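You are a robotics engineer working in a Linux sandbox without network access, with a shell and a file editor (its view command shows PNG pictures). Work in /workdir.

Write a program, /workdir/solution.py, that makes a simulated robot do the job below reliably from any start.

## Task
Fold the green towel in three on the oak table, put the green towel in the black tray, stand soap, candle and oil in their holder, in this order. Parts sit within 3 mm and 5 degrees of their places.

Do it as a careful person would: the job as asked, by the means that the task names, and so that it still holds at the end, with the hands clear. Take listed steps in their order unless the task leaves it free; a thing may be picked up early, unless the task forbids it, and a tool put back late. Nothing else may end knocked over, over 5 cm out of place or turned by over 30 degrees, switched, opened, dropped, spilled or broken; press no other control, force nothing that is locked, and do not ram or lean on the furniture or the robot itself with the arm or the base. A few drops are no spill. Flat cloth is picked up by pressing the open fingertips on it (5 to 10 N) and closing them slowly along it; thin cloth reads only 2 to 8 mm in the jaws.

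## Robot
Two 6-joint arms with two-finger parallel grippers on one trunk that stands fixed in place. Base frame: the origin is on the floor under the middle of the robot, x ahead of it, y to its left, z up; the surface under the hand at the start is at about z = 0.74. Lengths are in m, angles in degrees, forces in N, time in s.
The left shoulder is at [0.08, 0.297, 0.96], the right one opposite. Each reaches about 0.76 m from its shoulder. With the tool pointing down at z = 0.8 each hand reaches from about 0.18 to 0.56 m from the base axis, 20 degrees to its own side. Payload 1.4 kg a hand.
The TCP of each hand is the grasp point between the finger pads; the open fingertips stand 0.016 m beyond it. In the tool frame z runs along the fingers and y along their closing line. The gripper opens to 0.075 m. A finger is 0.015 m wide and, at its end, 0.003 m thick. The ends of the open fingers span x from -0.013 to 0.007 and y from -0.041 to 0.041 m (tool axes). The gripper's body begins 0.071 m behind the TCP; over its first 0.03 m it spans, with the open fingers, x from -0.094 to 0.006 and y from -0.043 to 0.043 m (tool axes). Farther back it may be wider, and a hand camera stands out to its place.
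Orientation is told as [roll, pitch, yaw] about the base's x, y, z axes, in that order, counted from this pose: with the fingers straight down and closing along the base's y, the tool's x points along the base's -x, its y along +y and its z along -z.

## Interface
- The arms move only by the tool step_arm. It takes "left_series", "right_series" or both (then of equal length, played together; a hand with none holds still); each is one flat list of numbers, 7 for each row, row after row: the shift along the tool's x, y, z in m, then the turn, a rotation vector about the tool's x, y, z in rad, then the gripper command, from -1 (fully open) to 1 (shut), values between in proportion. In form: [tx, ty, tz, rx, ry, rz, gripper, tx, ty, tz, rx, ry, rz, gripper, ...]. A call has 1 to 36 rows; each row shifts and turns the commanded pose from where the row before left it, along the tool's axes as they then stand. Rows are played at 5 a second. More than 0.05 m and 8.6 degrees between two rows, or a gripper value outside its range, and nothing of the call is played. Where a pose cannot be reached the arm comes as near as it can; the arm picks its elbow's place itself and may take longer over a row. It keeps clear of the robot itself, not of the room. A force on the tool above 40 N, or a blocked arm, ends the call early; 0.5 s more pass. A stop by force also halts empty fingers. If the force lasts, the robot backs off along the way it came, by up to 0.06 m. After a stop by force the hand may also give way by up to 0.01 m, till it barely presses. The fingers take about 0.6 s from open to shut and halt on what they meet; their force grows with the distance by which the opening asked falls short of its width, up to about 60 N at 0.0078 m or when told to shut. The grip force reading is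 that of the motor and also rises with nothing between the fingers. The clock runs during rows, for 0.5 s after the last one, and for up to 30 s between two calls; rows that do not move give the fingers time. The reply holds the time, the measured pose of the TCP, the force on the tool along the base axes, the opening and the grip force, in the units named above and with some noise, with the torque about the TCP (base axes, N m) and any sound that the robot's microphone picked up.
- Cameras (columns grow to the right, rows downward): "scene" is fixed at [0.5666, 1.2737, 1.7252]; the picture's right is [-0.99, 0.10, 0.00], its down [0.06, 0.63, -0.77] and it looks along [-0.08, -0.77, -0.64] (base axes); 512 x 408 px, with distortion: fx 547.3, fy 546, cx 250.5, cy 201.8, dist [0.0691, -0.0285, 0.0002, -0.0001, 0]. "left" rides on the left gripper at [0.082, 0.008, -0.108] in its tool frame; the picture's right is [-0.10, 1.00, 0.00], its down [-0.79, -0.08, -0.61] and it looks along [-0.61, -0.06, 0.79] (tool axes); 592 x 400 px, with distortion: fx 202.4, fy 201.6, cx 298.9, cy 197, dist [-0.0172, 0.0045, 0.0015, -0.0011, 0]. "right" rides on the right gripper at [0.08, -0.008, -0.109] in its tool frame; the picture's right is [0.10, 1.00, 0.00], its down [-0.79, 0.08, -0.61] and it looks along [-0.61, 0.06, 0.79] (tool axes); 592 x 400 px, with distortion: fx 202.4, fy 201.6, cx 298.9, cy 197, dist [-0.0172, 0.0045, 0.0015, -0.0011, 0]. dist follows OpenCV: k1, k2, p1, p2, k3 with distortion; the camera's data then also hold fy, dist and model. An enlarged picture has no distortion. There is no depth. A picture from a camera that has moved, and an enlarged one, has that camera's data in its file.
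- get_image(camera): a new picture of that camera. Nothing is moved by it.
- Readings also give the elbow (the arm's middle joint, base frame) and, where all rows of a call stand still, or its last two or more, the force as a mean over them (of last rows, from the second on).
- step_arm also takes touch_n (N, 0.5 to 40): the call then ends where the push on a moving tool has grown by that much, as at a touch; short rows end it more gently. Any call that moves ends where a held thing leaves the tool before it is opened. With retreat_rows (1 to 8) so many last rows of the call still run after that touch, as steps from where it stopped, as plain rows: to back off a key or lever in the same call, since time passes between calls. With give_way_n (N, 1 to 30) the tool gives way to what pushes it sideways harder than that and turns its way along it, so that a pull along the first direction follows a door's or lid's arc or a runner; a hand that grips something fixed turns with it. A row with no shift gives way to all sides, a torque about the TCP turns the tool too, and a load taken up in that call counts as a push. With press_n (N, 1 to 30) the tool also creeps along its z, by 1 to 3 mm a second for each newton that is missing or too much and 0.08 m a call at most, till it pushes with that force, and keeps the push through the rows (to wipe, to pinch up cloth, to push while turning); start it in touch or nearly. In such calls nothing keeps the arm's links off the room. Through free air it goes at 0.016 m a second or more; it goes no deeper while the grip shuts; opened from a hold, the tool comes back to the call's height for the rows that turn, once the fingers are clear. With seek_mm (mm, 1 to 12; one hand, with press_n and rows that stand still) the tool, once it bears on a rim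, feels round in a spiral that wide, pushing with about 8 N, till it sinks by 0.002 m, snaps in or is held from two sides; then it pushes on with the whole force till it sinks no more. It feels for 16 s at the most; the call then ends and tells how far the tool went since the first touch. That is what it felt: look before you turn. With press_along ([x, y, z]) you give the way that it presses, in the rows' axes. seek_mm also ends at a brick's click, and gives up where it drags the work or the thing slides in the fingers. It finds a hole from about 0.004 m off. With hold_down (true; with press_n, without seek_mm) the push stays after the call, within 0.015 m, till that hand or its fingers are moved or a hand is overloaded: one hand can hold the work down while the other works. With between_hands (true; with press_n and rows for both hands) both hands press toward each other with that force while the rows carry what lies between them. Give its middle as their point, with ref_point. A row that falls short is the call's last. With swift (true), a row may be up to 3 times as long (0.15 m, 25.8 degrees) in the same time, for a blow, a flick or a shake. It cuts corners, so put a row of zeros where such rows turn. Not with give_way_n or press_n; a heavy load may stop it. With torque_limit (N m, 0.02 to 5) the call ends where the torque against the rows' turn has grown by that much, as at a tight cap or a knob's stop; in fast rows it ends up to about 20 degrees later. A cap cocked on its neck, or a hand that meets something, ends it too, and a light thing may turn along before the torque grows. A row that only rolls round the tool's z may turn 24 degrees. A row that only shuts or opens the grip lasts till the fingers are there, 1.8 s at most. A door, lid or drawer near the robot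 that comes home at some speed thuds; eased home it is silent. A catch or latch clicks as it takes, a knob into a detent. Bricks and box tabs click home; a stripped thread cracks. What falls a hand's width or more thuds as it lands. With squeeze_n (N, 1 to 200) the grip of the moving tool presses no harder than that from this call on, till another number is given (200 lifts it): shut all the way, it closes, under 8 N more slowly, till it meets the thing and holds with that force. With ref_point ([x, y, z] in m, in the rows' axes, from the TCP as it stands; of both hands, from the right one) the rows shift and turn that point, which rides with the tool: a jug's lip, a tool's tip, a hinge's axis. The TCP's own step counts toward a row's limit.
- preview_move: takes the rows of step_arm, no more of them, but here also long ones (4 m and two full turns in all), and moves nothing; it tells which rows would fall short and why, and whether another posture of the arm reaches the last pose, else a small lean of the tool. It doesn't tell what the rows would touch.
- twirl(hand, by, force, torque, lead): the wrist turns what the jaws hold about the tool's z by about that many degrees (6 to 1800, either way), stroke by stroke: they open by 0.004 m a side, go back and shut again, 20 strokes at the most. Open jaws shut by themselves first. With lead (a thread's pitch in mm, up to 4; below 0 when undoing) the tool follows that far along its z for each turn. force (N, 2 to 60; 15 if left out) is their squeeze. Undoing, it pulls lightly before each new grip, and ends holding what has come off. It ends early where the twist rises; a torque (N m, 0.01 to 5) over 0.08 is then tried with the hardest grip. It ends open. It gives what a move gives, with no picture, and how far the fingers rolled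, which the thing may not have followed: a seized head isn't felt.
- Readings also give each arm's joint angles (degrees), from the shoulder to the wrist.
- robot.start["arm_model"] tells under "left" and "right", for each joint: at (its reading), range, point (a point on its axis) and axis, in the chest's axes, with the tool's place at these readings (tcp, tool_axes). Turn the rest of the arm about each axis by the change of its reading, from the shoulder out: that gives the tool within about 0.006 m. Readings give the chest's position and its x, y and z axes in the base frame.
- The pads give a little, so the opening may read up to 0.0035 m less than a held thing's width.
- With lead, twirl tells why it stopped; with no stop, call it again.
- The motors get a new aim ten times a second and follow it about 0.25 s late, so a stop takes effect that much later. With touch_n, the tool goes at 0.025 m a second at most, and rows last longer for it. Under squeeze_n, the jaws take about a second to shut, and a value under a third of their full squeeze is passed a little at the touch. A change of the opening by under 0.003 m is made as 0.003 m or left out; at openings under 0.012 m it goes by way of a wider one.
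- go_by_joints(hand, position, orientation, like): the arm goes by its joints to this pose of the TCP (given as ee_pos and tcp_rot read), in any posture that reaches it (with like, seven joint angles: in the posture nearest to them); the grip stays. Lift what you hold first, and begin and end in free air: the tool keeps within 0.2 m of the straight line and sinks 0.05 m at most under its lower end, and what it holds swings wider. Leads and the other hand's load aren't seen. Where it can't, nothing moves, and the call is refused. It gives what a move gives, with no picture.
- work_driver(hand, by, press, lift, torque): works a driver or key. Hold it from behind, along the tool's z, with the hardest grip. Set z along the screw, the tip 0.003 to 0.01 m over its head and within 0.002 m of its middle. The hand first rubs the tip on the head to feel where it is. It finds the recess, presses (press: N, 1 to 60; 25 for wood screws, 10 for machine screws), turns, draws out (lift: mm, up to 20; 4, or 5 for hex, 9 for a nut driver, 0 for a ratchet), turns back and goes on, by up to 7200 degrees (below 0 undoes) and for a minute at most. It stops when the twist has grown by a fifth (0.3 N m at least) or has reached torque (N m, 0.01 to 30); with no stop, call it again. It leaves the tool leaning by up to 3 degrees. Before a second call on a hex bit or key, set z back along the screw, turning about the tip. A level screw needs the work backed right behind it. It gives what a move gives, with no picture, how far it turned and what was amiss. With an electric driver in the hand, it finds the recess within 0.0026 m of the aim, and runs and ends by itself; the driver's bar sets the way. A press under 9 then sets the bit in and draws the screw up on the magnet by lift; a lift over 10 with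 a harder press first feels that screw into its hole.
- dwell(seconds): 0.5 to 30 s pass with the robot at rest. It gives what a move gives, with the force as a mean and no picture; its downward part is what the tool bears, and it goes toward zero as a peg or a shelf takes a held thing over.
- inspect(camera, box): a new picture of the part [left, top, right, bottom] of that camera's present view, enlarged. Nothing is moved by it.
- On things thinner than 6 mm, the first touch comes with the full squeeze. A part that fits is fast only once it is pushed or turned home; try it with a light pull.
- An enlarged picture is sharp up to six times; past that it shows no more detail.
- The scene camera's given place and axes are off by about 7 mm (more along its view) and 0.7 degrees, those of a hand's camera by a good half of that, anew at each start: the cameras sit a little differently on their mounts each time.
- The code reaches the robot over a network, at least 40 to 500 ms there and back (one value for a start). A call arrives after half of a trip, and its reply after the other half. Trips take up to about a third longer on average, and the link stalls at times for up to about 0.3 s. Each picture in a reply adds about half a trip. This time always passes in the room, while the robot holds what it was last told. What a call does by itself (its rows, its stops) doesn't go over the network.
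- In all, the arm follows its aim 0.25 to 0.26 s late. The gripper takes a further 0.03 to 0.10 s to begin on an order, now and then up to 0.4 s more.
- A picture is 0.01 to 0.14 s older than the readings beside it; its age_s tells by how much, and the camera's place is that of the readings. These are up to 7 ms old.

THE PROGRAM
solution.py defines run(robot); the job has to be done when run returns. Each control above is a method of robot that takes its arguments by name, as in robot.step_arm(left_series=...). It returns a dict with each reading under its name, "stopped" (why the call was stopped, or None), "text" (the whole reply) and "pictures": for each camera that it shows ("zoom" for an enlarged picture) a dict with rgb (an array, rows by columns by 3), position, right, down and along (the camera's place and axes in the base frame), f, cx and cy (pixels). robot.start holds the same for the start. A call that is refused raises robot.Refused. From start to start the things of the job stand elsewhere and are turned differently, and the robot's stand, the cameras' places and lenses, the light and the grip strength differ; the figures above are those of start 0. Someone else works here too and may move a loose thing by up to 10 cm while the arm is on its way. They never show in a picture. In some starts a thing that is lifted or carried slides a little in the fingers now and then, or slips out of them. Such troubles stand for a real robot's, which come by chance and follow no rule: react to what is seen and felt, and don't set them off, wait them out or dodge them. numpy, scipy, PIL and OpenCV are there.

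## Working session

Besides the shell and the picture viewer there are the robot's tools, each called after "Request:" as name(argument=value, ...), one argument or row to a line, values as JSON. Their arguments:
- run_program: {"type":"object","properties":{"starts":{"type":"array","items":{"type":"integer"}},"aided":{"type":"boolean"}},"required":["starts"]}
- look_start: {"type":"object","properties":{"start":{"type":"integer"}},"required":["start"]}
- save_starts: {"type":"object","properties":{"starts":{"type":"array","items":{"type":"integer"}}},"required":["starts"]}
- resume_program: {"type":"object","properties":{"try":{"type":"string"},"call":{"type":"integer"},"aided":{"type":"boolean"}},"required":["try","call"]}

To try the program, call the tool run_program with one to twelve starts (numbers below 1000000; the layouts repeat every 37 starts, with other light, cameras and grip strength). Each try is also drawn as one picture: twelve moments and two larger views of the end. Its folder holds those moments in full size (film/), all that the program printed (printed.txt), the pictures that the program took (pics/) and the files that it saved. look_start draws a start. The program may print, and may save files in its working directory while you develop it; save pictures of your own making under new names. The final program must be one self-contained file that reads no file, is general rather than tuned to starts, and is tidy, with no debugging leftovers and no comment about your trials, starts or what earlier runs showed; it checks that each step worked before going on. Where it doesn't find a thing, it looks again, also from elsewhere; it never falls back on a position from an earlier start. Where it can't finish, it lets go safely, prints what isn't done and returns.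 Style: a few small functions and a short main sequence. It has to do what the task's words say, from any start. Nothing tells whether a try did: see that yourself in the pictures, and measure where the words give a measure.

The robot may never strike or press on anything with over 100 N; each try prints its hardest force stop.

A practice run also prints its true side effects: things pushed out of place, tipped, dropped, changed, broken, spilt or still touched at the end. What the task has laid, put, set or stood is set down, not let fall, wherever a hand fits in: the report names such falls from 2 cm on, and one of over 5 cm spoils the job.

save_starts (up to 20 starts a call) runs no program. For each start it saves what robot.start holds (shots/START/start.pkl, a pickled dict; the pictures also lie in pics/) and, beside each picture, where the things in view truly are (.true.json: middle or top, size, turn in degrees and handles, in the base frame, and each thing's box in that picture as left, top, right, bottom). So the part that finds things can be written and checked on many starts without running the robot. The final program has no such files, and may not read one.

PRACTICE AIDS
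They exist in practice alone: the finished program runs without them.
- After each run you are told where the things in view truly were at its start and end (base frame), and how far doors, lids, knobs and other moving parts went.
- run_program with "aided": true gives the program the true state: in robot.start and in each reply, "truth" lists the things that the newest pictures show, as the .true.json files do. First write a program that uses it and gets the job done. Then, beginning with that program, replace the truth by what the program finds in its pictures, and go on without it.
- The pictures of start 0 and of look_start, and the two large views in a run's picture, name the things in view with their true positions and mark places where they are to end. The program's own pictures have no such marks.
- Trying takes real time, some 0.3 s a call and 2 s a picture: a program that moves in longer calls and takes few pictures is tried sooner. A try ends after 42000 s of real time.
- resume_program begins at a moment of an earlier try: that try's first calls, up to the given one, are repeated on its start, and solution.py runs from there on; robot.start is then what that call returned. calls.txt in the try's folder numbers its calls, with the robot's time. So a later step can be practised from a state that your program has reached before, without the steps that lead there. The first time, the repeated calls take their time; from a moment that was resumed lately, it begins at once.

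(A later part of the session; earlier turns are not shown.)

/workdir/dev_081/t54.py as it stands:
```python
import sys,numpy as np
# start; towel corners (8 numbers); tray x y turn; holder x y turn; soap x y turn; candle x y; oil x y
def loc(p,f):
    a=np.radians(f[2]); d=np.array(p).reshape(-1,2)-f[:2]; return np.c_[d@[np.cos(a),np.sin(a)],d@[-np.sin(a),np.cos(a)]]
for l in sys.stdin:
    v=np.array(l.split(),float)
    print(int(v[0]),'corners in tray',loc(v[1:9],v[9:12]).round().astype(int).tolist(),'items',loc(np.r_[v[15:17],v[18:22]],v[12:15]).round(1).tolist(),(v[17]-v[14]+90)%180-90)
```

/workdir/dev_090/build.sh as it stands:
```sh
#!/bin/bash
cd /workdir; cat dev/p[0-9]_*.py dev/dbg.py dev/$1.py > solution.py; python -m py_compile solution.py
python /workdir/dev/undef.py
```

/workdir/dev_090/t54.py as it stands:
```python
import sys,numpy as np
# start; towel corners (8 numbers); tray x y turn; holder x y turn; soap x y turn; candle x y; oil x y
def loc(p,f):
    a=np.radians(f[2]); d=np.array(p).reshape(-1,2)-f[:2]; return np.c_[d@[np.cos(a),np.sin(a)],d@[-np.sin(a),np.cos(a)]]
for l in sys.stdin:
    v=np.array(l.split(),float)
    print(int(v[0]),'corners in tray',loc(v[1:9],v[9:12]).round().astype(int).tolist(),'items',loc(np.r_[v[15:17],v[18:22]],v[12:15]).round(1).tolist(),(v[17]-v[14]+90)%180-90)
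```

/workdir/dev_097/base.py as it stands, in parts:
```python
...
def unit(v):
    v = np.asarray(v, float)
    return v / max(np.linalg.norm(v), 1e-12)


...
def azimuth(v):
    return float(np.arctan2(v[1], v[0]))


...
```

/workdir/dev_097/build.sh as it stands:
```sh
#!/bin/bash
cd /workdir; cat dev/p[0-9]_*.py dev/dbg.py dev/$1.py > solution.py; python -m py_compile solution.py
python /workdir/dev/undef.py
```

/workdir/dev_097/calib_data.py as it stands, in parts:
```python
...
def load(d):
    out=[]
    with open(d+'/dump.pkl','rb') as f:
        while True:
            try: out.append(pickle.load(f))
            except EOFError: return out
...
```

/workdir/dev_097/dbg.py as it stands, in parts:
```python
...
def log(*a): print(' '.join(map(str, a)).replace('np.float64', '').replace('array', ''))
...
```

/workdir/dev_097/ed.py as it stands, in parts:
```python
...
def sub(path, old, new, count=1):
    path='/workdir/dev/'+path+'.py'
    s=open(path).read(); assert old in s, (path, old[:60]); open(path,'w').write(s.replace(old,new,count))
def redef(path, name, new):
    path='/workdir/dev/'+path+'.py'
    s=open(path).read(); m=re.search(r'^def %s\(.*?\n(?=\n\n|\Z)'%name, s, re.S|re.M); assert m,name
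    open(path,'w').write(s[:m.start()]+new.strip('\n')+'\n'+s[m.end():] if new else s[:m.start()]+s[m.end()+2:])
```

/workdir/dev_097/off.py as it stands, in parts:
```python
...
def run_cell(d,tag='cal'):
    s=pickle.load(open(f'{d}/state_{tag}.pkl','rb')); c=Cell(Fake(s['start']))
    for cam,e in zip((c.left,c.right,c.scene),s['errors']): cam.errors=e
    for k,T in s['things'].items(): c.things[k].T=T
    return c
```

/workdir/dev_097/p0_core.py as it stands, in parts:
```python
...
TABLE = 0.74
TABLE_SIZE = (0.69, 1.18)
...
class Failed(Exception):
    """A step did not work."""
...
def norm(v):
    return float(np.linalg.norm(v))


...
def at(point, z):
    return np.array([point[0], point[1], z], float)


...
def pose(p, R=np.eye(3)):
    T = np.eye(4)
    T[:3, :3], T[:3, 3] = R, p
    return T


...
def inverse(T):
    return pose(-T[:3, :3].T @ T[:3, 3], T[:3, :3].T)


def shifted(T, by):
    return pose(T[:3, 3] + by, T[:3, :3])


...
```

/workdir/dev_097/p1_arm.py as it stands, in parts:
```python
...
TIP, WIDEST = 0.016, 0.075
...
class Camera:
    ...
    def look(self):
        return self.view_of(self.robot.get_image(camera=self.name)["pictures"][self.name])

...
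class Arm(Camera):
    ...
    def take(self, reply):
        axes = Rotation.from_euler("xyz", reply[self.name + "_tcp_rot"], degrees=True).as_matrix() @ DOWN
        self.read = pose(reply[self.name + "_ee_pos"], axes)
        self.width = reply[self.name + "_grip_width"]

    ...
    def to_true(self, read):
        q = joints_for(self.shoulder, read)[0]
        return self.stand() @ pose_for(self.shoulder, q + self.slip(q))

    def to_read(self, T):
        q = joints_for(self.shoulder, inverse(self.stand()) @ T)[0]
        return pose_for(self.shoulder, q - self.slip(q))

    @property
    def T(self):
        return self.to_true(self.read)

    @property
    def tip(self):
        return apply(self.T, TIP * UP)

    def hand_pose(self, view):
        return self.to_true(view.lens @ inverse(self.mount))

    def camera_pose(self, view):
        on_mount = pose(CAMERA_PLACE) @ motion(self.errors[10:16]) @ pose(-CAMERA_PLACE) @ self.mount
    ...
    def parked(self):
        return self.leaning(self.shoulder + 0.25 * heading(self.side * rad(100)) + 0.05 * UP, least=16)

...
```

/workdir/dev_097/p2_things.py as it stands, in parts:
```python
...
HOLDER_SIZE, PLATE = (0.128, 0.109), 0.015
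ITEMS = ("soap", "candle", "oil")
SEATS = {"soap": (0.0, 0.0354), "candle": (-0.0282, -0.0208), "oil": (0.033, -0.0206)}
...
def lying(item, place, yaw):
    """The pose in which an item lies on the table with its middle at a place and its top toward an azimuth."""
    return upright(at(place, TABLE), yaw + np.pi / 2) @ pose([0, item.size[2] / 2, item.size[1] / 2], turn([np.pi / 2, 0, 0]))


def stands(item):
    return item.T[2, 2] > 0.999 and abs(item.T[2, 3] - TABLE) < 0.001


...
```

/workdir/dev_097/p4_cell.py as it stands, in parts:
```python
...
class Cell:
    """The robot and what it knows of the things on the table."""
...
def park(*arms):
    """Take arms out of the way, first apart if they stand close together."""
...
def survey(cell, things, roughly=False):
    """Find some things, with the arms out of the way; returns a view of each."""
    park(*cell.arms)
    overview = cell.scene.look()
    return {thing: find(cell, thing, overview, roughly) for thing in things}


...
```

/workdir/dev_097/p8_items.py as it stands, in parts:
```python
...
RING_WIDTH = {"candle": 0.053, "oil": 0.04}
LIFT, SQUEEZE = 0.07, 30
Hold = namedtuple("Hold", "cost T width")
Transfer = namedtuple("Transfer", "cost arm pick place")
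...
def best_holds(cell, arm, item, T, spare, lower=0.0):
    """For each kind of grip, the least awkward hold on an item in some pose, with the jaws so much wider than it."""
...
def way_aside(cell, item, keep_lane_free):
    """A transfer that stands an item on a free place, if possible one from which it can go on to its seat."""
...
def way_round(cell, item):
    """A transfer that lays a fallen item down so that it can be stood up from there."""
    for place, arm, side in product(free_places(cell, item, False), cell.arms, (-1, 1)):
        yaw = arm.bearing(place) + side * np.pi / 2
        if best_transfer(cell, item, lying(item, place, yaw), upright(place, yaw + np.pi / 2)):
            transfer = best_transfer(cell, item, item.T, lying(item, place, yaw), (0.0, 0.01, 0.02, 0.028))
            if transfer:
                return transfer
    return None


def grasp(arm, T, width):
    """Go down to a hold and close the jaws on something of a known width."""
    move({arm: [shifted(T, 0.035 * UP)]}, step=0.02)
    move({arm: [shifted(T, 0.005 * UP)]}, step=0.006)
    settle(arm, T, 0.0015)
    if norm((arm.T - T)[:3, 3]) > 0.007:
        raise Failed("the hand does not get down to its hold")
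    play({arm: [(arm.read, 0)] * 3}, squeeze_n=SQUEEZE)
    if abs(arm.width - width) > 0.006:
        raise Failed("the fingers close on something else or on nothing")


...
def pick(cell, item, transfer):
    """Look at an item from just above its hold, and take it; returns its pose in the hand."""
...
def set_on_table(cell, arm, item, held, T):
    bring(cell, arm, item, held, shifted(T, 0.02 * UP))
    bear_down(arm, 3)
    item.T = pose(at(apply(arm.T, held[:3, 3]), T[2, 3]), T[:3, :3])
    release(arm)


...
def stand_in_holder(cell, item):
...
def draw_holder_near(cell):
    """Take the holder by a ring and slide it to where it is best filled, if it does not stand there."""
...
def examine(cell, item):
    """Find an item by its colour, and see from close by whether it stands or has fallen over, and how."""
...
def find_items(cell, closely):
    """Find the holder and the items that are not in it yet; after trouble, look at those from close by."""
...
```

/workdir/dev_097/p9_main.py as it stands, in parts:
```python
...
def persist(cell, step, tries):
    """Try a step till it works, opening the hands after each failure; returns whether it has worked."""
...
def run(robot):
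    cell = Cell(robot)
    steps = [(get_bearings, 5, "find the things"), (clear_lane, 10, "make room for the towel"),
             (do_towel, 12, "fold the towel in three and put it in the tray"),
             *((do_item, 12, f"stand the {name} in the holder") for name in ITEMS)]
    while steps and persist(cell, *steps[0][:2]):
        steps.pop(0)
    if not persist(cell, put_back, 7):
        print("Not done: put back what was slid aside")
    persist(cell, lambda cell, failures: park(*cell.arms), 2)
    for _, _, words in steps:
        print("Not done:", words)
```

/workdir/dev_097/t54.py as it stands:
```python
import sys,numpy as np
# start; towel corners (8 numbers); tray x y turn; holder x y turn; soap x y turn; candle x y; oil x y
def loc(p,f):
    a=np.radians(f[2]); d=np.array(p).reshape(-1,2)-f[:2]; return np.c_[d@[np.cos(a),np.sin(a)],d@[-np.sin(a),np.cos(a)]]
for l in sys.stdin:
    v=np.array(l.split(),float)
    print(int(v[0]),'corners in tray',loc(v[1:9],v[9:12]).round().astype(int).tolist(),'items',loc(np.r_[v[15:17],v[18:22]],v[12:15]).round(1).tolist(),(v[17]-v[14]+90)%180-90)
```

View /workdir/tmp/a.png

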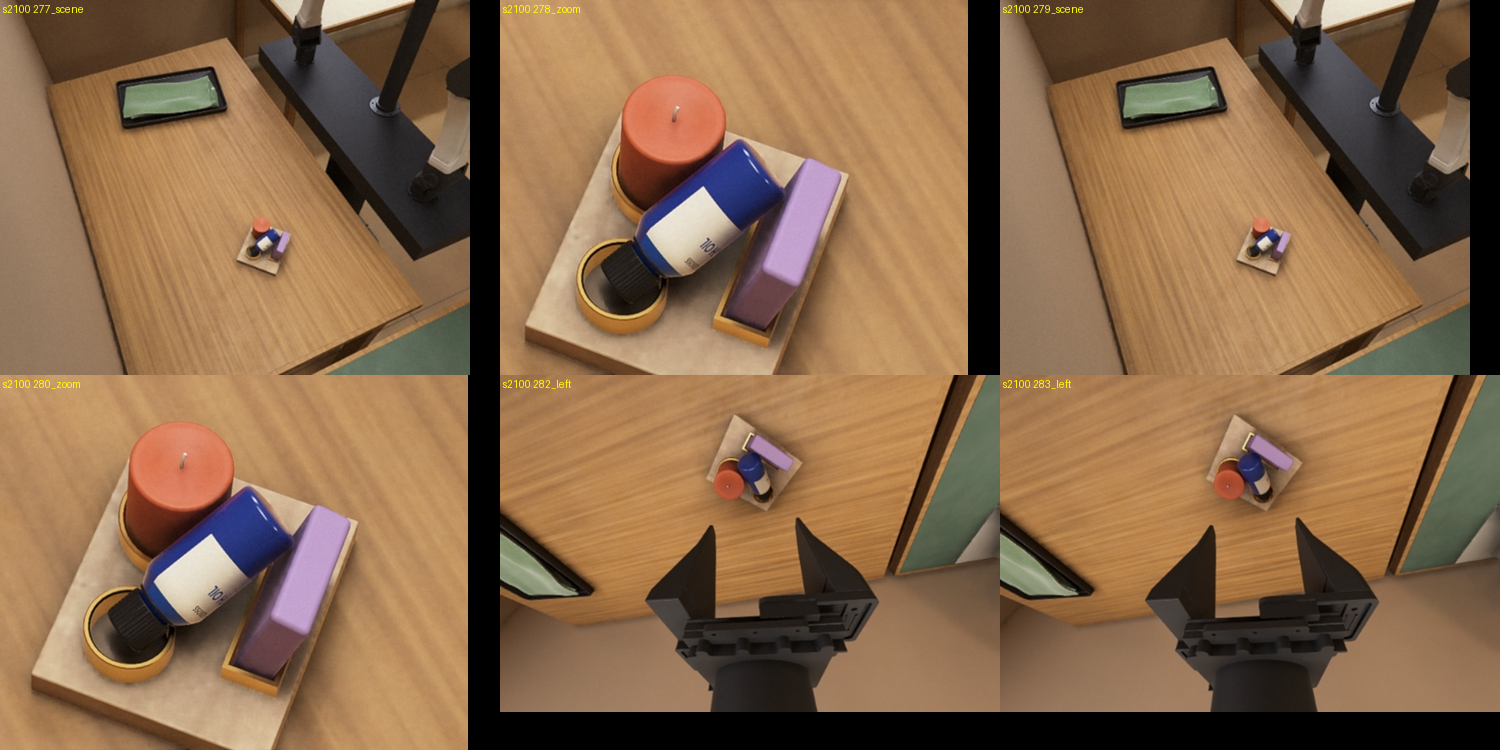

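```bash
cd /workdir; cat > dev/t117.py <<'EOF'
exec(open('/workdir/dev/replay.py').read())
for st in (193,64,67,69):
    s=pickle.load(open(f'runs/079_start{st}/state_fail.pkl','rb')); cell=run_cell(f'runs/079_start{st}','fail'); cell.lane=s['lane']
    cell.left.wall = cell.right.wall = cell.table.T @ pose([TABLE_SIZE[0] / 2, 0, 0])
    for a in cell.arms: a.read=a.parked()
    cell.seated.update({cell.things[n]:T for n,T in s['seated'].items()})
    for it in cell.items:
        if it not in cell.seated and not stands(it):
            print(st,it.name,it.middle,it.T[:3,2],'holder',cell.holder.middle,flush=True)
            H=cell.holder.T
            for d in (0,0.03,0.06,0.3):
                cell.holder.T=shifted(H,d*unit(at(H[:3,3]-it.middle,0)))
                for o,p in cell.seated.items(): o.T=cell.holder.T@p
                keep=it.T
                t=time.time(); n=[len(best_holds(cell,a,it,it.T,0.025,l)) for a in cell.arms for l in (0,0.028)]
                it.T=lying(it,it.middle,azimuth(it.T[:3,2]))
                m=[len(best_holds(cell,a,it,it.T,0.025,l)) for a in cell.arms for l in (0,0.028)]
                it.T=keep
                print('   holder away',d,n,'flat',m,round(time.time()-t,1),flush=True)
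EOF
timeout 400 python dev/t117.py; grep -n "def survey" -A28 dev/p4*.py | grep -v " #D$"; grep -n "def shove" -A32 dev/p*.py | grep -v " #D$"
```

```text
193 oil [0.707 0.326 0.765] [-0.948 -0.259  0.184] holder [0.656 0.259 0.755]
   holder away 0 [0, 0, 0, 0] flat [0, 0, 0, 0] 0.3
   holder away 0.03 [0, 0, 0, 0] flat [0, 0, 0, 0] 0.3
   holder away 0.06 [0, 0, 0, 0] flat [0, 0, 0, 0] 0.3
   holder away 0.3 [2, 0, 0, 0] flat [1, 0, 0, 0] 0.3
64 soap [0.536 0.066 0.764] [-0.996  0.083  0.017] holder [0.577 0.136 0.755]
   holder away 0 [0, 0, 0, 0] flat [0, 0, 0, 0] 0.1
   holder away 0.03 [0, 0, 0, 0] flat [7, 5, 2, 1] 0.1
   holder away 0.06 [0, 0, 0, 0] flat [7, 6, 2, 1] 0.1
   holder away 0.3 [0, 0, 0, 0] flat [7, 6, 2, 1] 0.1
67 oil [0.652 0.084 0.762] [-0.87   0.47   0.147] holder [0.613 0.168 0.755]
   holder away 0 [0, 0, 0, 0] flat [0, 0, 0, 0] 0.3
   holder away 0.03 [1, 0, 0, 0] flat [1, 0, 0, 0] 0.3
   holder away 0.06 [0, 0, 0, 0] flat [1, 0, 0, 0] 0.3
   holder away 0.3 [2, 0, 0, 0] flat [2, 0, 0, 0] 0.3
69 candle [0.703 0.27  0.769] [-0.365  0.866  0.342] holder [0.704 0.367 0.755]
   holder away 0 [0, 0, 0, 0] flat [0, 0, 0, 0] 0.3
   holder away 0.03 [0, 0, 0, 0] flat [0, 0, 0, 0] 0.3
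   holder away 0.06 [0, 0, 0, 0] flat [0, 0, 0, 0] 0.3
   holder away 0.3 [0, 0, 0, 0] flat [0, 0, 0, 0] 0.3
141:def survey(cell, things, roughly=False):
142-    """Find some things, with the arms out of the way; returns a view of each."""
143-    park(*cell.arms)
144-    overview = cell.scene.look()
145-    return {thing: find(cell, thing, overview, roughly) for thing in things}
146-
147-
148:def survey_all(cell):
149-    """Find the table and all things on it; returns a view of each."""
150-    park(*cell.arms)
151-    view = cell.scene.look()
152-    view.hidden = hidden_by_robot(cell, view)
153-    cell.table.T = best_rectangle(view, cell.table, view.mask("wood") * 0.5, rad(np.arange(-60, 61, 2)), 0.012)[1]
154-    refine(cell.table, [view], (0.03, 0.015, 0.008))
155-    cell.left.wall = cell.right.wall = cell.table.T @ pose([TABLE_SIZE[0] / 2, 0, 0])
156-    return {cell.table: view, **survey(cell, [cell.tray, cell.holder] + cell.items)}
157-
158-
159-def tour(cell, arm):
160-    """Views of the things from many poses of one hand."""
161-    views = []
162-    for T in tour_poses(arm, cell.things):
163-        travel({arm: T}, rest=1)
164-        views.append(arm.look())
165-    park(arm)
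166-    return views
167-
168-
169-def get_bearings(cell, failures):
170-    """Find all things, and calibrate the arms and cameras on them while none of them moves."""
171-    for camera in (*cell.arms, cell.scene) if failures else ():
172-        camera.errors, cell.holder.T = 0 * camera.errors, None
173-    misfit = calibrate(survey_all(cell), [tour(cell, arm) for arm in cell.arms], cell.things)
174-    places = {thing: thing.middle for thing in [cell.tray, cell.holder] + cell.items[:2]}
175-    survey_all(cell)
dev/p7_fold.py:203:def shove(cell, thing, goal, inside=False):
dev/p7_fold.py-204-    """Slide a flat thing to a pose in short strokes of the open fingertips, set against its side or inside its rim."""
dev/p7_fold.py-205-    arm, sign = nearest_arm(cell, thing.middle), 1 if inside else -1
dev/p7_fold.py-206-    way = upright(thing.middle, azimuth((goal - thing.T)[:3, 3]))
dev/p7_fold.py-207-    rails = (apply(way, [[sign * u, side * WIDEST / 2, 0] for u in np.arange(0, 0.25, 0.002)]) for side in (1, -1))
dev/p7_fold.py-208-    touch = edge_frame(*(rail[np.argmax(outside(thing.T, thing.size, rail) > -0.006 * sign)] for rail in rails))
dev/p7_fold.py-209-    ends = shifted(touch, -0.022 * way[:3, 0]), goal @ inverse(thing.T) @ touch
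dev/p7_fold.py-210-    path = [pushing_pose(arm, blend(*ends, share), 40 * bool(thing.load)) for share in np.linspace(0, 1, 8)]
dev/p7_fold.py-211-    path = [T for T in path if T is not None]
dev/p7_fold.py-212-    if len(path) < 6 or min(clearance(T, WIDEST, cell.obstacles(thing, *thing.load)) for T in path) < 0.005:
dev/p7_fold.py-213-        raise Failed(f"there is no room to push the {thing.name}")
dev/p7_fold.py-214-    arm.opening = WIDEST
dev/p7_fold.py-215-    travel({arm: shifted(path[0], 0.03 * UP)})
dev/p7_fold.py-216-    settle(arm, path[0], 0.002)
dev/p7_fold.py-218-    for T in path[1:]:
dev/p7_fold.py-219-        move({arm: [T]}, step=0.008, rest=1)
dev/p7_fold.py-222-    back = shifted(arm.T, -0.012 * way[:3, 0])
dev/p7_fold.py-223-    move({arm: [back, shifted(back, 0.04 * UP)]}, step=0.015)
dev/p7_fold.py-224-    thing.T = goal
dev/p7_fold.py-225-
dev/p7_fold.py-226-
dev/p7_fold.py-227-def draw_tray_out(cell):
dev/p7_fold.py-228-    """Find the tray; where it stands too near for the hand to reach over it, slide it out along its length."""
dev/p7_fold.py-229-    survey(cell, [cell.tray])
dev/p7_fold.py-230-    reach = norm((cell.tray.middle - cell.right.shoulder)[:2])
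dev/p7_fold.py-231-    if reach < 0.27:
dev/p7_fold.py-232-        cell.homes.setdefault(cell.tray, cell.tray.T)
dev/p7_fold.py-233-        shove(cell, cell.tray, shifted(cell.tray.T, (0.31 - reach) * tray_frame(cell)[:3, 0]), inside=True)
dev/p7_fold.py-234-        survey(cell, [cell.tray])
```

```bash
cd /workdir/dev; cat ed.py; grep -n "def set_aside" -A16 p8_items.py; grep -n "def find_items" -A12 p8_items.py; grep -n "def find(" -A28 p4_cell.py; grep -n "seated" p*.py | grep -v "^p8\|^p9"; sed -n 1,24p p4_cell.py; grep -n "do_item\b" *.py | grep -v "^t[0-9]"
```

```text
import re
def sub(path, old, new, count=1):
    path='/workdir/dev/'+path+'.py'
    s=open(path).read(); assert old in s, (path, old[:60]); open(path,'w').write(s.replace(old,new,count))
def redef(path, name, new):
    path='/workdir/dev/'+path+'.py'
    s=open(path).read(); m=re.search(r'^def %s\(.*?\n(?=\n\n|\Z)'%name, s, re.S|re.M); assert m,name
    open(path,'w').write(s[:m.start()]+new.strip('\n')+'\n'+s[m.end():] if new else s[:m.start()]+s[m.end()+2:])
263:def set_aside(cell, item, keep_lane_free):
264-    """Set an item down on a free place; if no hand gets at it, clear away its nearest loose neighbour for the next try."""
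265-    gaps = {loose: norm(loose.middle - item.middle) for loose in cell.items if loose not in cell.seated}
266-    for loose in sorted(gaps, key=gaps.get):
267-        transfer = gaps[loose] < 0.13 and (way_aside(cell, loose, keep_lane_free) or not stands(loose) and way_round(cell, loose))
268-        if transfer:
269-            goal = transfer.place.T @ inverse(transfer.pick.T) @ loose.T
270-            log('ASIDE', loose.name, transfer.arm.name, loose.T[:2, 3], goal[:2, 3], 'tilt', round(np.degrees(np.arccos(-transfer.place.T[2, 2])))) #D
271-            set_on_table(cell, transfer.arm, loose, pick(cell, loose, transfer), goal)
272-            break
273-    if not transfer or loose is not item:
274-        raise Failed(f"the {item.name} is out of reach")
275-
276-
277-def is_seated(cell, arm, item):
278-    """Take a hand away from an item that it has let go; returns whether the item is seen upright in its seat."""
279-    view = close_view(cell, arm, item)
390:def find_items(cell, closely):
391-    """Find the holder and the items that are not in it yet; after trouble, look at those from close by."""
392-    loose = [item for item in cell.items if item not in cell.seated]
393-    for item in loose if closely else ():
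394-        examine(cell, item)
395-    survey(cell, ([] if closely else loose) + [cell.holder])
396-    log('SURVEY', true_error(cell, cell.holder)) #D
397-    for item, place in cell.seated.items():
398-        item.T = cell.holder.T @ place
122:def find(cell, thing, overview, roughly):
123-    """Look for a thing with the scene camera, then with the hands' cameras; returns a close view that it matches well enough."""
124-    before, large = thing.T, thing is cell.tray
125-    for part, whole in chain(scene_views(cell, overview), hand_views(cell, (cell.table if before is None else thing).middle)):
126-        part.hidden = hidden_by_robot(cell, part) | hidden_by_load(cell, thing, part)
127-        if spot(cell, thing, part):
128-            close = whole.source.zoom(whole, surroundings(thing, 0.04))
129-            behind_robot = hidden_by_robot(cell, close)
130-            close.hidden = behind_robot | hidden_by_load(cell, thing, close)
131-            share = sharpen(thing, close, 0.0 if close.source is cell.scene or close.source.errors.any() else 0.012)
132-            shown = sample(~behind_robot, close.pixels(thing.skin)).mean()
133-            log('find', thing.name, whole.source.name, round(share, 2), round(shown, 2)); dump(cell, 'find', close, thing) #D
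134-            if (roughly or share >= LEAST_MATCH[thing.name]) and shown > (0.45 if large else 0.8):
135-                park(*cell.arms)
136-                return close
137-        thing.T = before
138-    raise Failed(f"the {thing.name} is not to be seen")
139-
140-
141-def survey(cell, things, roughly=False):
142-    """Find some things, with the arms out of the way; returns a view of each."""
143-    park(*cell.arms)
144-    overview = cell.scene.look()
145-    return {thing: find(cell, thing, overview, roughly) for thing in things}
146-
147-
148-def survey_all(cell):
149-    """Find the table and all things on it; returns a view of each."""
150-    park(*cell.arms)
p4_cell.py:21:        self.seated = self.holder.load


# ---------------------------------------------------------------- the work place

CLEAR = TABLE + 0.13
TRUNK = rectangle(2 * DECK, DECK[2] - 0.01), np.vstack([ring(0.04, DECK[2]), ring(0.04, 1.45)])


class Cell:
    """The robot and what it knows of the things on the table."""

    def __init__(self, robot):
        self.robot = robot
        self.left, self.right = self.arms = Arm(robot, "left"), Arm(robot, "right")
        self.left.other, self.right.other = self.right, self.left
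        self.scene = SceneCamera(robot)
        self.things, self.lane, self.heap = new_things(), None, np.zeros((0, 3))
        self.folded, self.homes, self.bad_holds = False, {}, []
        self.items = [self.things[name] for name in ITEMS]
        self.table, self.tray, self.holder = (self.things[name] for name in ("table", "tray", "holder"))
        self.seated = self.holder.load

    def obstacles(self, *left_out):
        return np.vstack([thing.skin for thing in self.things.values() if thing not in left_out + (self.table,)])
p9_main.py:37:def do_item(cell, failures):
p9_main.py:80:             *((do_item, 12, f"stand the {name} in the holder") for name in ITEMS)]
x20.py:5:        while len(cell.seated) < 3 and persist(cell, do_item, 5): pass
x22.py:15:    while len(cell.seated) < 3 and persist(cell, do_item, 5): pass
x25.py:5:    while len(cell.seated) < 3 and persist(cell, do_item, 5): pass
x27.py:10:    persist(cell, lambda cell, n: do_item(cell, n + 1), 4)
x28.py:17:    while len(cell.seated) < k and persist(cell, do_item, 5): pass
x28.py:19:    log('DONE', persist(cell, lambda cell, f: do_item(cell, f + 1), 4))
x29.py:10:    persist(cell, lambda cell, n: do_item(cell, n + 1), 4)
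x29.py:11:    persist(cell, do_item, 4)
x30.py:3:    persist(cell, lambda cell, n: do_item(cell, n + 1), 4)
x31.py:14:        DROP[0] = rng.uniform(0.3, 0.8); ok = persist(cell, do_item, 6); log('DONE', ok)
x32.py:11:    persist(cell, lambda cell, n: do_item(cell, n + 1), 6)
x33.py:19:    while len(cell.seated) < 3 and persist(cell, do_item, 7): pass
x8.py:8:    for n in ITEMS: attempt(persist, cell, do_item(n), 3)
```

```bash
cd /workdir/dev; sed -n 205,240p p2_things.py; grep -n "def hidden_by_load" -B1 -A10 p4_cell.py;  grep -n "def hidden_by_items" -A12 p4_cell.py; grep -n "def close_view" -A12 p4_cell.py; grep -n "def look_down" -A12 p4_cell.py; grep -h RESULT ../runs/094_*/log.txt ../runs/079_*/log.txt | cut -c1-220
```

```text
def stands(item):
    return item.T[2, 2] > 0.999 and abs(item.T[2, 3] - TABLE) < 0.001


def top_shows(item, view):
    """How much of the place where an item's top should be has its colour in a view."""
    top = item.shape[item.shape[:, 2] > item.size[2] - 0.003]
    where = view.cover(apply(item.T, np.vstack([top, top - 0.015 * UP]))) & ~view.hidden
    colour = view.mask("black") & ~view.mask("oil") if item.name == "oil" else view.mask(item.name)
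    return colour[where].sum() / max(where.sum(), 50)


def wick_shows(T, view):
    """Up to one if a view shows a wick where a candle in some pose has it, down to minus one if not, zero if it cannot tell."""
    wick, (r, _, b) = apply(T, [[0, 0, 0.053], [0, 0, 0.06]]), view.smooth
    width = 0.003 * view.scale(wick[0])
    where = view.cover(wick, width)
    if unit(view.T[:3, 3] - wick[0]) @ T[:3, 2] < -0.1 or view.hidden[where].any() or not where.any():
        return 0
    pale = cv2.morphologyEx(b / (r + 0.1), cv2.MORPH_TOPHAT, np.ones([int(1.5 * width) + 1] * 2, np.uint8))
    return np.clip((pale[where].max() - 0.12) / 0.04, -1, 1)


def leans(item, view):
    """Whether an item that should stand in its seat looks tilted, going by its outline above the seat's rim."""
    before, scale = item.T, view.scale(item.middle)
    foot, top = np.minimum(item.shape, [1, 1, 0.014]), item.shape[item.shape[:, 2] > item.size[2] - 0.003]
    view.hidden |= view.cover(apply(before, foot), 0.004 * scale) & ~view.cover(apply(before, top), 0.006 * scale)
    refine(item, [view], (0.012, 0.006, 0.003), (0.003, 0.003, 0.002, 0.1, 0.1, 0.03))
    fitted, item.T = item.T, before
    log('LEAN', round(np.degrees(np.arccos(fitted[2, 2])), 1)) #D
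    return fitted[2, 2] < np.cos(rad(5))


84-
85:def hidden_by_load(cell, thing, view):
86-    """For the holder, the pixels of a view in which the items stand or lie in it, on it or beside it."""
87-    load = [item for item in cell.items if thing is cell.holder and item.T is not None]
88-    return np.any([view.cover(item.points, 0.004 * view.scale(item.middle)) for item in load], 0)
89-
90-
91-def close_view(cell, camera, thing, border=0.03):
92-    """An enlarged view of a thing, without the parts that the arms or other items hide."""
93-    view = camera.zoom(camera.look(), surroundings(thing, border))
94-    view.hidden = hidden_by_robot(cell, view) | hidden_by_items(cell, thing, view, 0.003)
95-    return view
75:def hidden_by_items(cell, thing, view, border):
76-    """The pixels of a view in which items may stand before a thing."""
77-    hidden, eye = np.zeros_like(view.hidden), view.T[:3, 3]
78-    for item in cell.items:
79-        before = thing is cell.holder or norm(item.middle - eye) < norm(thing.middle - eye)
80-        if before and apply(inverse(view.T), item.middle)[2] > 0:
81-            hidden |= view.cover(item.points, border * view.scale(item.middle))
82-    return hidden
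83-
84-
85-def hidden_by_load(cell, thing, view):
86-    """For the holder, the pixels of a view in which the items stand or lie in it, on it or beside it."""
87-    load = [item for item in cell.items if thing is cell.holder and item.T is not None]
91:def close_view(cell, camera, thing, border=0.03):
92-    """An enlarged view of a thing, without the parts that the arms or other items hide."""
93-    view = camera.zoom(camera.look(), surroundings(thing, border))
94-    view.hidden = hidden_by_robot(cell, view) | hidden_by_items(cell, thing, view, 0.003)
95-    return view
96-
97-
98-def spot(cell, thing, view):
99-    return {"tray": spot_tray, "holder": spot_holder}.get(thing.name, spot_item)(thing, view, cell.table)
100-
101-
102-def scene_views(cell, view):
103-    """The scene camera's view and enlarged parts of it that cover the table, each with the whole view."""
46:def look_down(arm, point, height=0.32):
47-    """Take a hand over a point of the table, or as near to that as it can, and look at the point."""
48-    toward = arm.bearing(point)
49-    for back, aside, lower in sorted(product(np.arange(-0.1, 0.4, 0.03), np.arange(0, 0.2, 0.03), (0, 0.04, 0.08, 0.12)), key=norm):
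50-        place = at(point, TABLE + height - lower) - back * heading(toward) + [0, aside * arm.side, 0]
51-        T = looking_at(at(point, TABLE), place, toward)
52-        if arm.allows(T) and all(arm.allows(U, -20, 0.035) for U in arm.arc(T)[-5:]):
53-            travel({arm: T}, rest=1)
54-            return arm.look()
55-    raise Failed(f"the {arm.name} hand finds no place to look from")
56-
57-
58-def surroundings(thing, border):
RESULT [(('soap', ([-0.5,  1.4]), (0.016), (0.0)), 0), (('candle', ([-0.5,  0.9]), (0.0155), (15.0)), 0), (('oil', ([-0.8,  1. ]), (0.016), (-17.0)), 0)]
RESULT [(('soap', ([ 0.6, -0.4]), (0.016), (0.0)), 0), (('candle', ([333.8,  -1.5]), (-0.7445), (19.0)), 90), (('oil', ([ 14.3, 224.5]), (0.0), (-28.0)), 0)]
RESULT [(('soap', ([1. , 0.6]), (0.016), (0.0)), 0), (('candle', ([ 1.2, -0.2]), (0.0155), (-34.0)), 0), (('oil', ([-0. , -0.4]), (0.016), (25.0)), 0)]
RESULT [(('soap', ([0.4, 0.1]), (0.016), (0.0)), 0), (('candle', ([-0.9,  1. ]), (0.0155), (65.0)), 0), (('oil', ([-0.3, -1.2]), (0.016), (-13.0)), 0)]
RESULT [('soap', ([0.6, 0.4]), (0.016), (0.0)), ('candle', ([ 0. , -0.3]), (0.0155), (-37.0)), ('oil', ([-0.1,  0.5]), (0.016), (-65.0))]
RESULT [('soap', ([-0.1, -0.3]), (0.016), (-1.0)), ('candle', ([-0.1,  0.3]), (0.0155), (-65.0)), ('oil', ([-1. , -0.7]), (0.016), (-22.0))]
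RESULT [('soap', ([1.6, 0.3]), (0.016), (0.0)), ('candle', ([0.9, 1. ]), (0.0155), (-44.0)), ('oil', ([ 0.5, -0.6]), (0.016), (-9.0))]
RESULT [(('soap', ([ 0.5, -0.6]), (0.016), (0.0)), 0), (('candle', ([ 0.2, -0.1]), (0.0155), (53.0)), 0), (('oil', ([0.7, 0.1]), (0.016), (-53.0)), 0)]
RESULT [('soap', ([0.5, 0.1]), (0.016), (-1.0)), ('candle', ([-1.1,  1. ]), (0.0155), (29.0)), ('oil', ([-0.3, -0.5]), (0.016), (-4.0))]
RESULT [(('soap', ([-1.3,  0.9]), (0.016), (1.0)), 0), (('candle', ([-0.5, -0.5]), (0.0155), (-23.0)), 0), (('oil', ([-0.1,  1. ]), (0.016), (64.0)), 0)]
RESULT [('soap', ([-0.7, -0.8]), (0.016), (0.0)), ('candle', ([ 1.3, -0.4]), (0.0155), (-2.0)), ('oil', ([-19.6, -62.1]), (-0.02), (-37.0))]
RESULT [('soap', ([ 0.2, -0.3]), (0.016), (0.0))]
RESULT [('soap', ([-0.6,  0.7]), (0.016), (-1.0)), ('candle', ([-0.8,  1.4]), (0.0155), (-33.0)), ('oil', ([256.1,  49.1]), (-0.026), (30.0))]
RESULT [('soap', ([0.4, 0.8]), (0.016), (0.0)), ('candle', ([ 0.2, -0.1]), (0.0155), (56.0)), ('oil', ([-0. ,  0.8]), (0.016), (-35.0))]
RESULT [('soap', ([ 9.6, 45. ]), (-0.007), (19.0))]
RESULT [('soap', ([ 0.2, -0. ]), (0.016), (1.0)), ('candle', ([-0.1, -0.7]), (0.0155), (-17.0))]
RESULT [('soap', ([-0.,  1.]), (0.016), (1.0)), ('candle', ([163.1, 156.2]), (-0.0005), (73.0)), ('oil', ([-254.6,   86. ]), (-0.766), (-46.0))]
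RESULT [('soap', ([0.7, 1. ]), (0.016), (0.0)), ('candle', ([-1. ,  0.5]), (0.0155), (70.0)), ('oil', ([57.4, 35.8]), (-0.02), (-34.0))]
RESULT [('soap', ([ 1.2, -0.3]), (0.016), (0.0))]
RESULT [('soap', ([0. , 0.8]), (0.016), (0.0)), ('candle', ([116.1, -24.8]), (0.0035), (85.0))]
RESULT [('soap', ([1.3, 0.2]), (0.016), (0.0)), ('candle', ([ 0.5, -0.6]), (0.0155), (41.0)), ('oil', ([ 0.9, -0.5]), (0.016), (-4.0))]
RESULT [('soap', ([-1. ,  0.6]), (0.016), (-1.0)), ('candle', ([-0.8, -0.2]), (0.0155), (-61.0)), ('oil', ([55. , 41.6]), (-0.019), (89.0))]
```

```bash
cd /workdir/dev; python - <<'EOF'
from ed import *
sub('p8_items','LIFT, SQUEEZE = 0.07, 30\n','LIFT, SQUEEZE, LOWERINGS = 0.07, 30, (0.0, 0.01, 0.02, 0.028)\n')
sub('p8_items','lying(item, place, yaw), (0.0, 0.01, 0.02, 0.028))','lying(item, place, yaw), LOWERINGS)')
sub('p8_items','''def grasp(arm, T, width):''','''def way_out(cell, item, keep_lane_free):
    """A transfer that stands an item on a free place, or else lays a fallen one there; None if there is none."""
    if not any(best_holds(cell, arm, item, item.T, 0.025, lower) for lower, arm in product(LOWERINGS, cell.arms)):
        return None
    return way_aside(cell, item, keep_lane_free) or (None if stands(item) else way_round(cell, item))


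def grasp(arm, T, width):''')
redef('p8_items','set_aside','''
def lies_on_holder(cell, item):
    return not stands(item) and norm((item.middle - cell.holder.middle)[:2]) < 0.07


def set_aside(cell, item, keep_lane_free):
    """Set an item down on a free place; if no hand gets at it, clear away its nearest neighbour for the next try."""
    kept = list(cell.seated)[:-1] if lies_on_holder(cell, item) else cell.seated
    gaps = {other: norm(other.middle - item.middle) for other in cell.items if other not in kept}
    for other in sorted(gaps, key=gaps.get):
        transfer = gaps[other] < 0.13 and way_out(cell, other, keep_lane_free)
        if transfer:
            cell.seated.pop(other, None)
            goal = transfer.place.T @ inverse(transfer.pick.T) @ other.T
            log('ASIDE', other.name, transfer.arm.name, other.T[:2, 3], goal[:2, 3], 'tilt', round(np.degrees(np.arccos(-transfer.place.T[2, 2])))) #D
            set_on_table(cell, transfer.arm, other, pick(cell, other, transfer), goal)
            break
    if not transfer or other is not item:
        raise Failed(f"the {item.name} is out of reach")
''')
redef('p9_main','do_item','''
def do_items(cell, failures):
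    """Stand the items in the holder in their order, having taken off it any that has fallen onto it."""
    troubled = failures > 0
    while len(cell.seated) < len(cell.items):
        find_items(cell, troubled)
        for item in cell.loose:
            if lies_on_holder(cell, item):
                set_aside(cell, item, False)
        if not cell.seated:
            draw_holder_near(cell)
        stand_in_holder(cell, cell.loose[0])
        troubled = not all(map(stands, cell.loose))
''')
sub('p9_main','''             *((do_item, 12, f"stand the {name} in the holder") for name in ITEMS)]''','''             (do_items, 30, "stand soap, candle and oil in the holder")]''')
sub('p9_main','''        print("Not done:", words)''','''        print("Not done:", words)
    for item in cell.loose:
        print("Not in the holder:", item.name)''')
sub('p8_items','''    loose = [item for item in cell.items if item not in cell.seated]
    for item in loose if closely else ():
        examine(cell, item)
    survey(cell, ([] if closely else loose) + [cell.holder])''','''    for item in cell.loose if closely else ():
        examine(cell, item)
    survey(cell, ([] if closely else cell.loose) + [cell.holder])''')
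sub('p4_cell','''    def obstacles(self, *left_out):''','''    @property
    def loose(self):
        return [item for item in self.items if item not in self.seated]

    def obstacles(self, *left_out):''')
EOF
cat > x34.py <<'EOF'
def experiment(robot):
    now = robot.start; robot.start = pickle.load(open('/workdir/shots/2100/start.pkl', 'rb')); cell = Cell(robot); cell.extra = {'gauge': 0}
    e, th = pickle.load(open('/workdir/runs/097_start2100/replay_cal.pkl', 'rb'))
    for c, x in zip((cell.left, cell.right, cell.scene), e): c.errors = x
    for k, T in pickle.load(open('/workdir/tmp/s2100.pkl', 'rb')).items(): cell.things[k].T = T
    cell.lane = pose([0.45, -0.2, TABLE])
    for it in cell.items[:2]: cell.seated[it] = pose([*SEATS[it.name], PLATE])
    cell.left.wall = cell.right.wall = cell.table.T @ pose([TABLE_SIZE[0] / 2, 0, 0])
    for a in cell.arms: a.take(now); a.opening = min(a.width, WIDEST)
    log('DONE', persist(cell, lambda cell, n: do_items(cell, n + 1), 10))
    park(*cell.arms); cell.scene.look()
EOF
./build.sh x34; tail -20 dbg.py
```

```text
        place = np.array(place); toward = azimuth(holder.tip - place)
        T = max((pose(place, tool(toward + rad(d), rad(t))) for d in (0, 10, -10, 20, -20) for t in (105, 95)), key=lambda T: min(arm.slack(T), 3))
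        try: move({arm: arm.arc(T)}, rest=1)
        except Failed: pass
        ims.append(img8(arm.look())[:290, 170:430][::-1, ::-1])
    shot(np.ascontiguousarray(np.hstack(ims)), tag)
    log('CORNERS', tag, (1000 * (corners(cell) - holder.tip)).round().astype(int).tolist())
def tauten(cell, n=10):
    L, R = cell.arms; pulls = []; d = unit(at(L.tip - R.tip, 0)); out = []
    for i in range(n):
        r = cell.robot.step_arm(left_series=[*(L.read[:3, :3].T @ d * 0.004), 0, 0, 0, 1] + [0, 0, 0, 0, 0, 0, 1], right_series=[*(R.read[:3, :3].T @ d * -0.004), 0, 0, 0, 1] + [0, 0, 0, 0, 0, 0, 1])
        L.take(r); R.take(r); pulls.append((np.array(r['right_ft_force']) - r['left_ft_force']) @ d / 2)
        out.append('%.3f:%.1f' % (norm(L.tip - R.tip), pulls[-1]))
        if pulls[-1] > min(pulls) + 3.5: break
    print('tauten', *out)
    return norm(L.tip - R.tip)
def corner_error(cell, p):
    t = truth(cell, 'towel')
    if not t: return ''
    k = mine(cell, np.array(t['own_corners'])); return (1000 * (p - k[np.linalg.norm(k - p, axis=1).argmin()])).round().astype(int)
```

Request:
resume_program(
  try="097_start2100",
  call=247,
  aided=true,
)

```text
start 2100: the program ran to its end; ended at 1036 s after 403 calls; force stops 0; side effects: none; picture: runs/099_start2100/film.png
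truly, at the start (base frame, m): green towel middle [0.514, -0.077, 0.768], its own corners [[0.439, 0.024, 0.748], [0.53, -0.015, 0.743], [0.614, -0.188, 0.743], [0.525, -0.015, 0.761]], 18% lying open; guest tray top [0.5, -0.436, 0.745], turned -100.0 degrees; stone holder middle [0.47, 0.228, 0.755], turned 43.0 degrees; guest soap middle [0.278, 0.403, 0.77], turned -136.0 degrees; votive candle middle [0.386, 0.372, 0.767], turned -126.0 degrees; bath oil middle [0.314, 0.278, 0.782], turned 146.0 degrees
truly, at the end (base frame, m): green towel middle [0.504, -0.421, 0.756], its own corners [[0.643, -0.503, 0.754], [0.348, -0.459, 0.759], [0.396, -0.313, 0.777], [0.678, -0.396, 0.757]], 35% lying open; oak table top [0.535, -0.08, 0.74], turned 90.0 degrees; guest tray top [0.5, -0.436, 0.745], turned -100.0 degrees; stone holder middle [0.469, 0.228, 0.755], turned 43.0 degrees; guest soap middle [0.446, 0.254, 0.786], turned 43.0 degrees; votive candle middle [0.464, 0.193, 0.783], turned -98.0 degrees; bath oil middle [0.508, 0.236, 0.798], turned 128.0 degrees
```

```bash
cd /workdir; cat runs/099_start2100/printed.txt | cut -c1-200 | head -30; grep -v "^find\|^ *$" runs/099_start2100/log.txt | cut -c1-170 | head -70; grep -n "def do_items" -A14 dev/p9_main.py; echo "2100 643 -503 348 -459 396 -313 678 -396 500 -436 -100 469 228 43 446 254 43 464 193 508 236" | python dev/t54.py
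```

```text
  #1 t=423/4 L18 [0.012 0.551 1.033] w75.0 F[0 4 2]    
  #6 t=428/9 L17 [0.465 0.227 0.941] w75.0 F[ 6 -1  1]    
examine oil [-0.84 -0.18  0.51] [-13.3  -1.3  -3.5   0. ]
  #10 t=434/16 L16 [0.015 0.551 1.032] w75.0 F[0 2 2]    
SURVEY [-13.1   1.2   0.    0.1]
ASIDE candle left [0.45  0.195] [0.4  0.08] tilt 0
  #13 t=444/28 L27 [0.465 0.188 0.87 ] w75.0 F[0 0 1]    
pick 0.79 [ 0.2 -1.8]
  #16 t=446/30 L2 [0.465 0.185 0.834] w70.9 F[-2  2  2]    
  #17 t=448/31 L6 [0.465 0.183 0.803] w70.9 F[1 1 1]    
  #18 t=448/32 L2 [0.465 0.185 0.798] w70.9 F[0 0 1]    
  #19 t=451/34 L3 [0.465 0.185 0.797] w44.9 F[0 0 1] {'squeeze_n': 30}   
  #20 t=452/36 L2 [0.465 0.185 0.811] w44.9 F[ 4 -2 -3]    
  #21 t=455/40 L12 [0.412 0.07  0.803] w44.9 F[0 0 0]    
  #22 t=459/44 L16 [0.412 0.071 0.783] w44.9 F[-4  3  0] {'press_n': 3, 'press_along': [0.0003417754702042613, 0.00391504759715948, 0.9999922777661036]}   
  #23 t=461/47 L7 [0.413 0.07  0.78 ] w44.9 F[-1  1  4] {'press_n': 3, 'press_along': [-0.0012864262164126014, 0.003833947083699592, 0.9999918229452425]}   
  #24 t=463/49 L8 [0.413 0.07  0.78 ] w44.9 F[ 2 -2  6] {'press_n': 3, 'press_along': [0.0004352816985898393, 0.0038786356840250936, 0.9999923833285299]}   
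  #25 t=465/51 L3 [0.413 0.07  0.779] w56.9 F[0 0 1] {'squeeze_n': 200}   
  #26 t=466/52 L4 [0.412 0.071 0.847] w56.9 F[ 0  0 -2]    
Trouble: the oil is out of reach
FAILED the oil is out of reach ['<lambda>', 'do_items', 'set_aside']
  #27 t=468/53 L4 [0.412 0.071 0.848] w74.9 F[-2  1 -2] R4 [ 0.017 -0.554  1.032] w74.5 F[0 2 0] {'squeeze_n': 200}   
STATE fail call 27
  #28 t=473/57 L21 [0.013 0.552 1.033] w74.9 F[ 0  0 -2]    
  #33 t=479/63 L21 [0.419 0.066 0.943] w74.9 F[-7  5 -2]    
examine candle [0. 0. 1.] [-12.9   1.2   0.5  -0. ]
  #37 t=486/72 L20 [0.016 0.55  1.031] w74.9 F[-1  2  2]    
  #42 t=491/78 L17 [0.46  0.227 0.941] w74.9 F[-6  0 -2]    
examine oil [ 0.92  0.38 -0.06] [-11.2   1.6  -0.6  -0. ]
  #46 t=497/85 L16 [0.015 0.551 1.033] w74.9 F[0 3 2]    
SURVEY [-13.3   2.2   0.   -0.4]
ASIDE soap left [0.433 0.256] [0.43 0.41] tilt 0
  #49 t=504/94 L23 [0.447 0.254 0.872] w74.9 F[-1  1  1]    
pick 0.29 [-4.7  4.6]
Trouble: the soap is not where it was
FAILED the soap is not where it was ['<lambda>', 'do_items', 'set_aside', 'pick', 'look_at_item']
  #52 t=506/96 L4 [0.447 0.254 0.872] w74.9 F[-1  0  0] R4 [ 0.017 -0.554  1.032] w74.5 F[1 0 0] {'squeeze_n': 200}   
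STATE fail call 52
  #53 t=511/100 L21 [0.013 0.552 1.032] w74.9 F[-1  2  1]    
  #58 t=516/106 L16 [0.448 0.251 0.944] w74.9 F[-4  0 -2]    
examine soap [-0.14  0.16  0.98] [-13.1   1.6   1.2   0.1]
  #62 t=522/113 L15 [0.016 0.551 1.032] w74.9 F[ 0 -1 -1]    
  #67 t=528/119 L21 [0.418 0.069 0.943] w74.9 F[-3  2 -1]    
examine candle [0. 0. 1.] [-12.8   1.4   0.5  -0. ]
  #71 t=535/127 L20 [0.016 0.552 1.037] w74.9 F[0 1 1]    
  #76 t=540/133 L17 [0.459 0.225 0.94 ] w74.9 F[-4  1 -1]    
examine oil [ 0.93  0.35 -0.11] [-10.9   2.3  -0.4  -0. ]
  #80 t=547/141 L16 [0.015 0.554 1.034] w74.9 F[0 2 2]    
SURVEY [-13.3   2.2   0.   -0.2]
ASIDE soap left [0.433 0.255] [0.43 0.41] tilt 5
  #83 t=554/148 L23 [0.443 0.259 0.877] w74.9 F[-3  0 -1]    
pick 0.77 [ 0.1 -1.2]
  #86 t=555/150 L2 [0.444 0.257 0.839] w74.9 F[-1  1  2]    
  #87 t=557/152 L6 [0.442 0.257 0.809] w74.9 F[0 0 3]    
  #88 t=558/153 L2 [0.443 0.257 0.804] w74.9 F[ 1 -1  2]    
  #89 t=560/155 L3 [0.443 0.257 0.804] w59.7 F[0 0 1] {'squeeze_n': 30}   
  #90 t=561/157 L2 [0.442 0.257 0.817] w59.7 F[ 4  1 -3]    
  #91 t=563/160 L26 [0.439 0.27  0.862] w25.3 F[-2  0  0]  stopped in row 4 (left hand): the held thing left the tool; the commanded pose is now the measured one  
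Trouble: a move was stopped: stopped in row 4 (left hand): the held thing left the tool; the commanded pose is now the measured one
FAILED a move was stopped: stopped in row 4 (left hand): the held thing left the tool; the commanded pose is now the measured one ['<lambda>', 'do_items', 'set_aside', 's
  #92 t=565/161 L4 [0.439 0.27  0.862] w75.0 F[ 0 -1  0] R4 [ 0.017 -0.554  1.032] w74.5 F[0 0 0] {'squeeze_n': 200}   
STATE fail call 92
  #93 t=570/164 L19 [0.013 0.55  1.033] w75.0 F[-1  0 -1]    
  #98 t=574/170 L15 [0.425 0.305 0.936] w75.0 F[-3  1 -1]    
examine soap [-0.69  0.73  0.  ] [-12.1   1.5   0.    0.3]
  #102 t=580/177 L14 [0.017 0.551 1.037] w75.0 F[-1  2  1]    
  #107 t=586/184 L21 [0.424 0.067 0.946] w75.0 F[-4  2 -1]    
examine candle [0. 0. 1.] [-12.7   1.5   0.5  -0. ]
  #111 t=593/192 L20 [0.016 0.553 1.035] w75.0 F[1 2 3]    
  #116 t=598/198 L17 [0.464 0.221 0.944] w75.0 F[1 0 0]    
37:def do_items(cell, failures):
38-    """Stand the items in the holder in their order, having taken off it any that has fallen onto it."""
39-    troubled = failures > 0
40-    while len(cell.seated) < len(cell.items):
41-        find_items(cell, troubled)
42-        for item in cell.loose:
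43-            if lies_on_holder(cell, item):
44-                set_aside(cell, item, False)
45-        if not cell.seated:
46-            draw_holder_near(cell)
47-        stand_in_holder(cell, cell.loose[0])
48-        troubled = not all(map(stands, cell.loose))
49-
50-
51-def put_back(cell, failures):
2100 corners in tray [[41, 152], [49, -146], [-103, -124], [-70, 168]] items [[0.9, 34.7], [-27.5, -22.2], [34.0, -20.7]] 0.0
```

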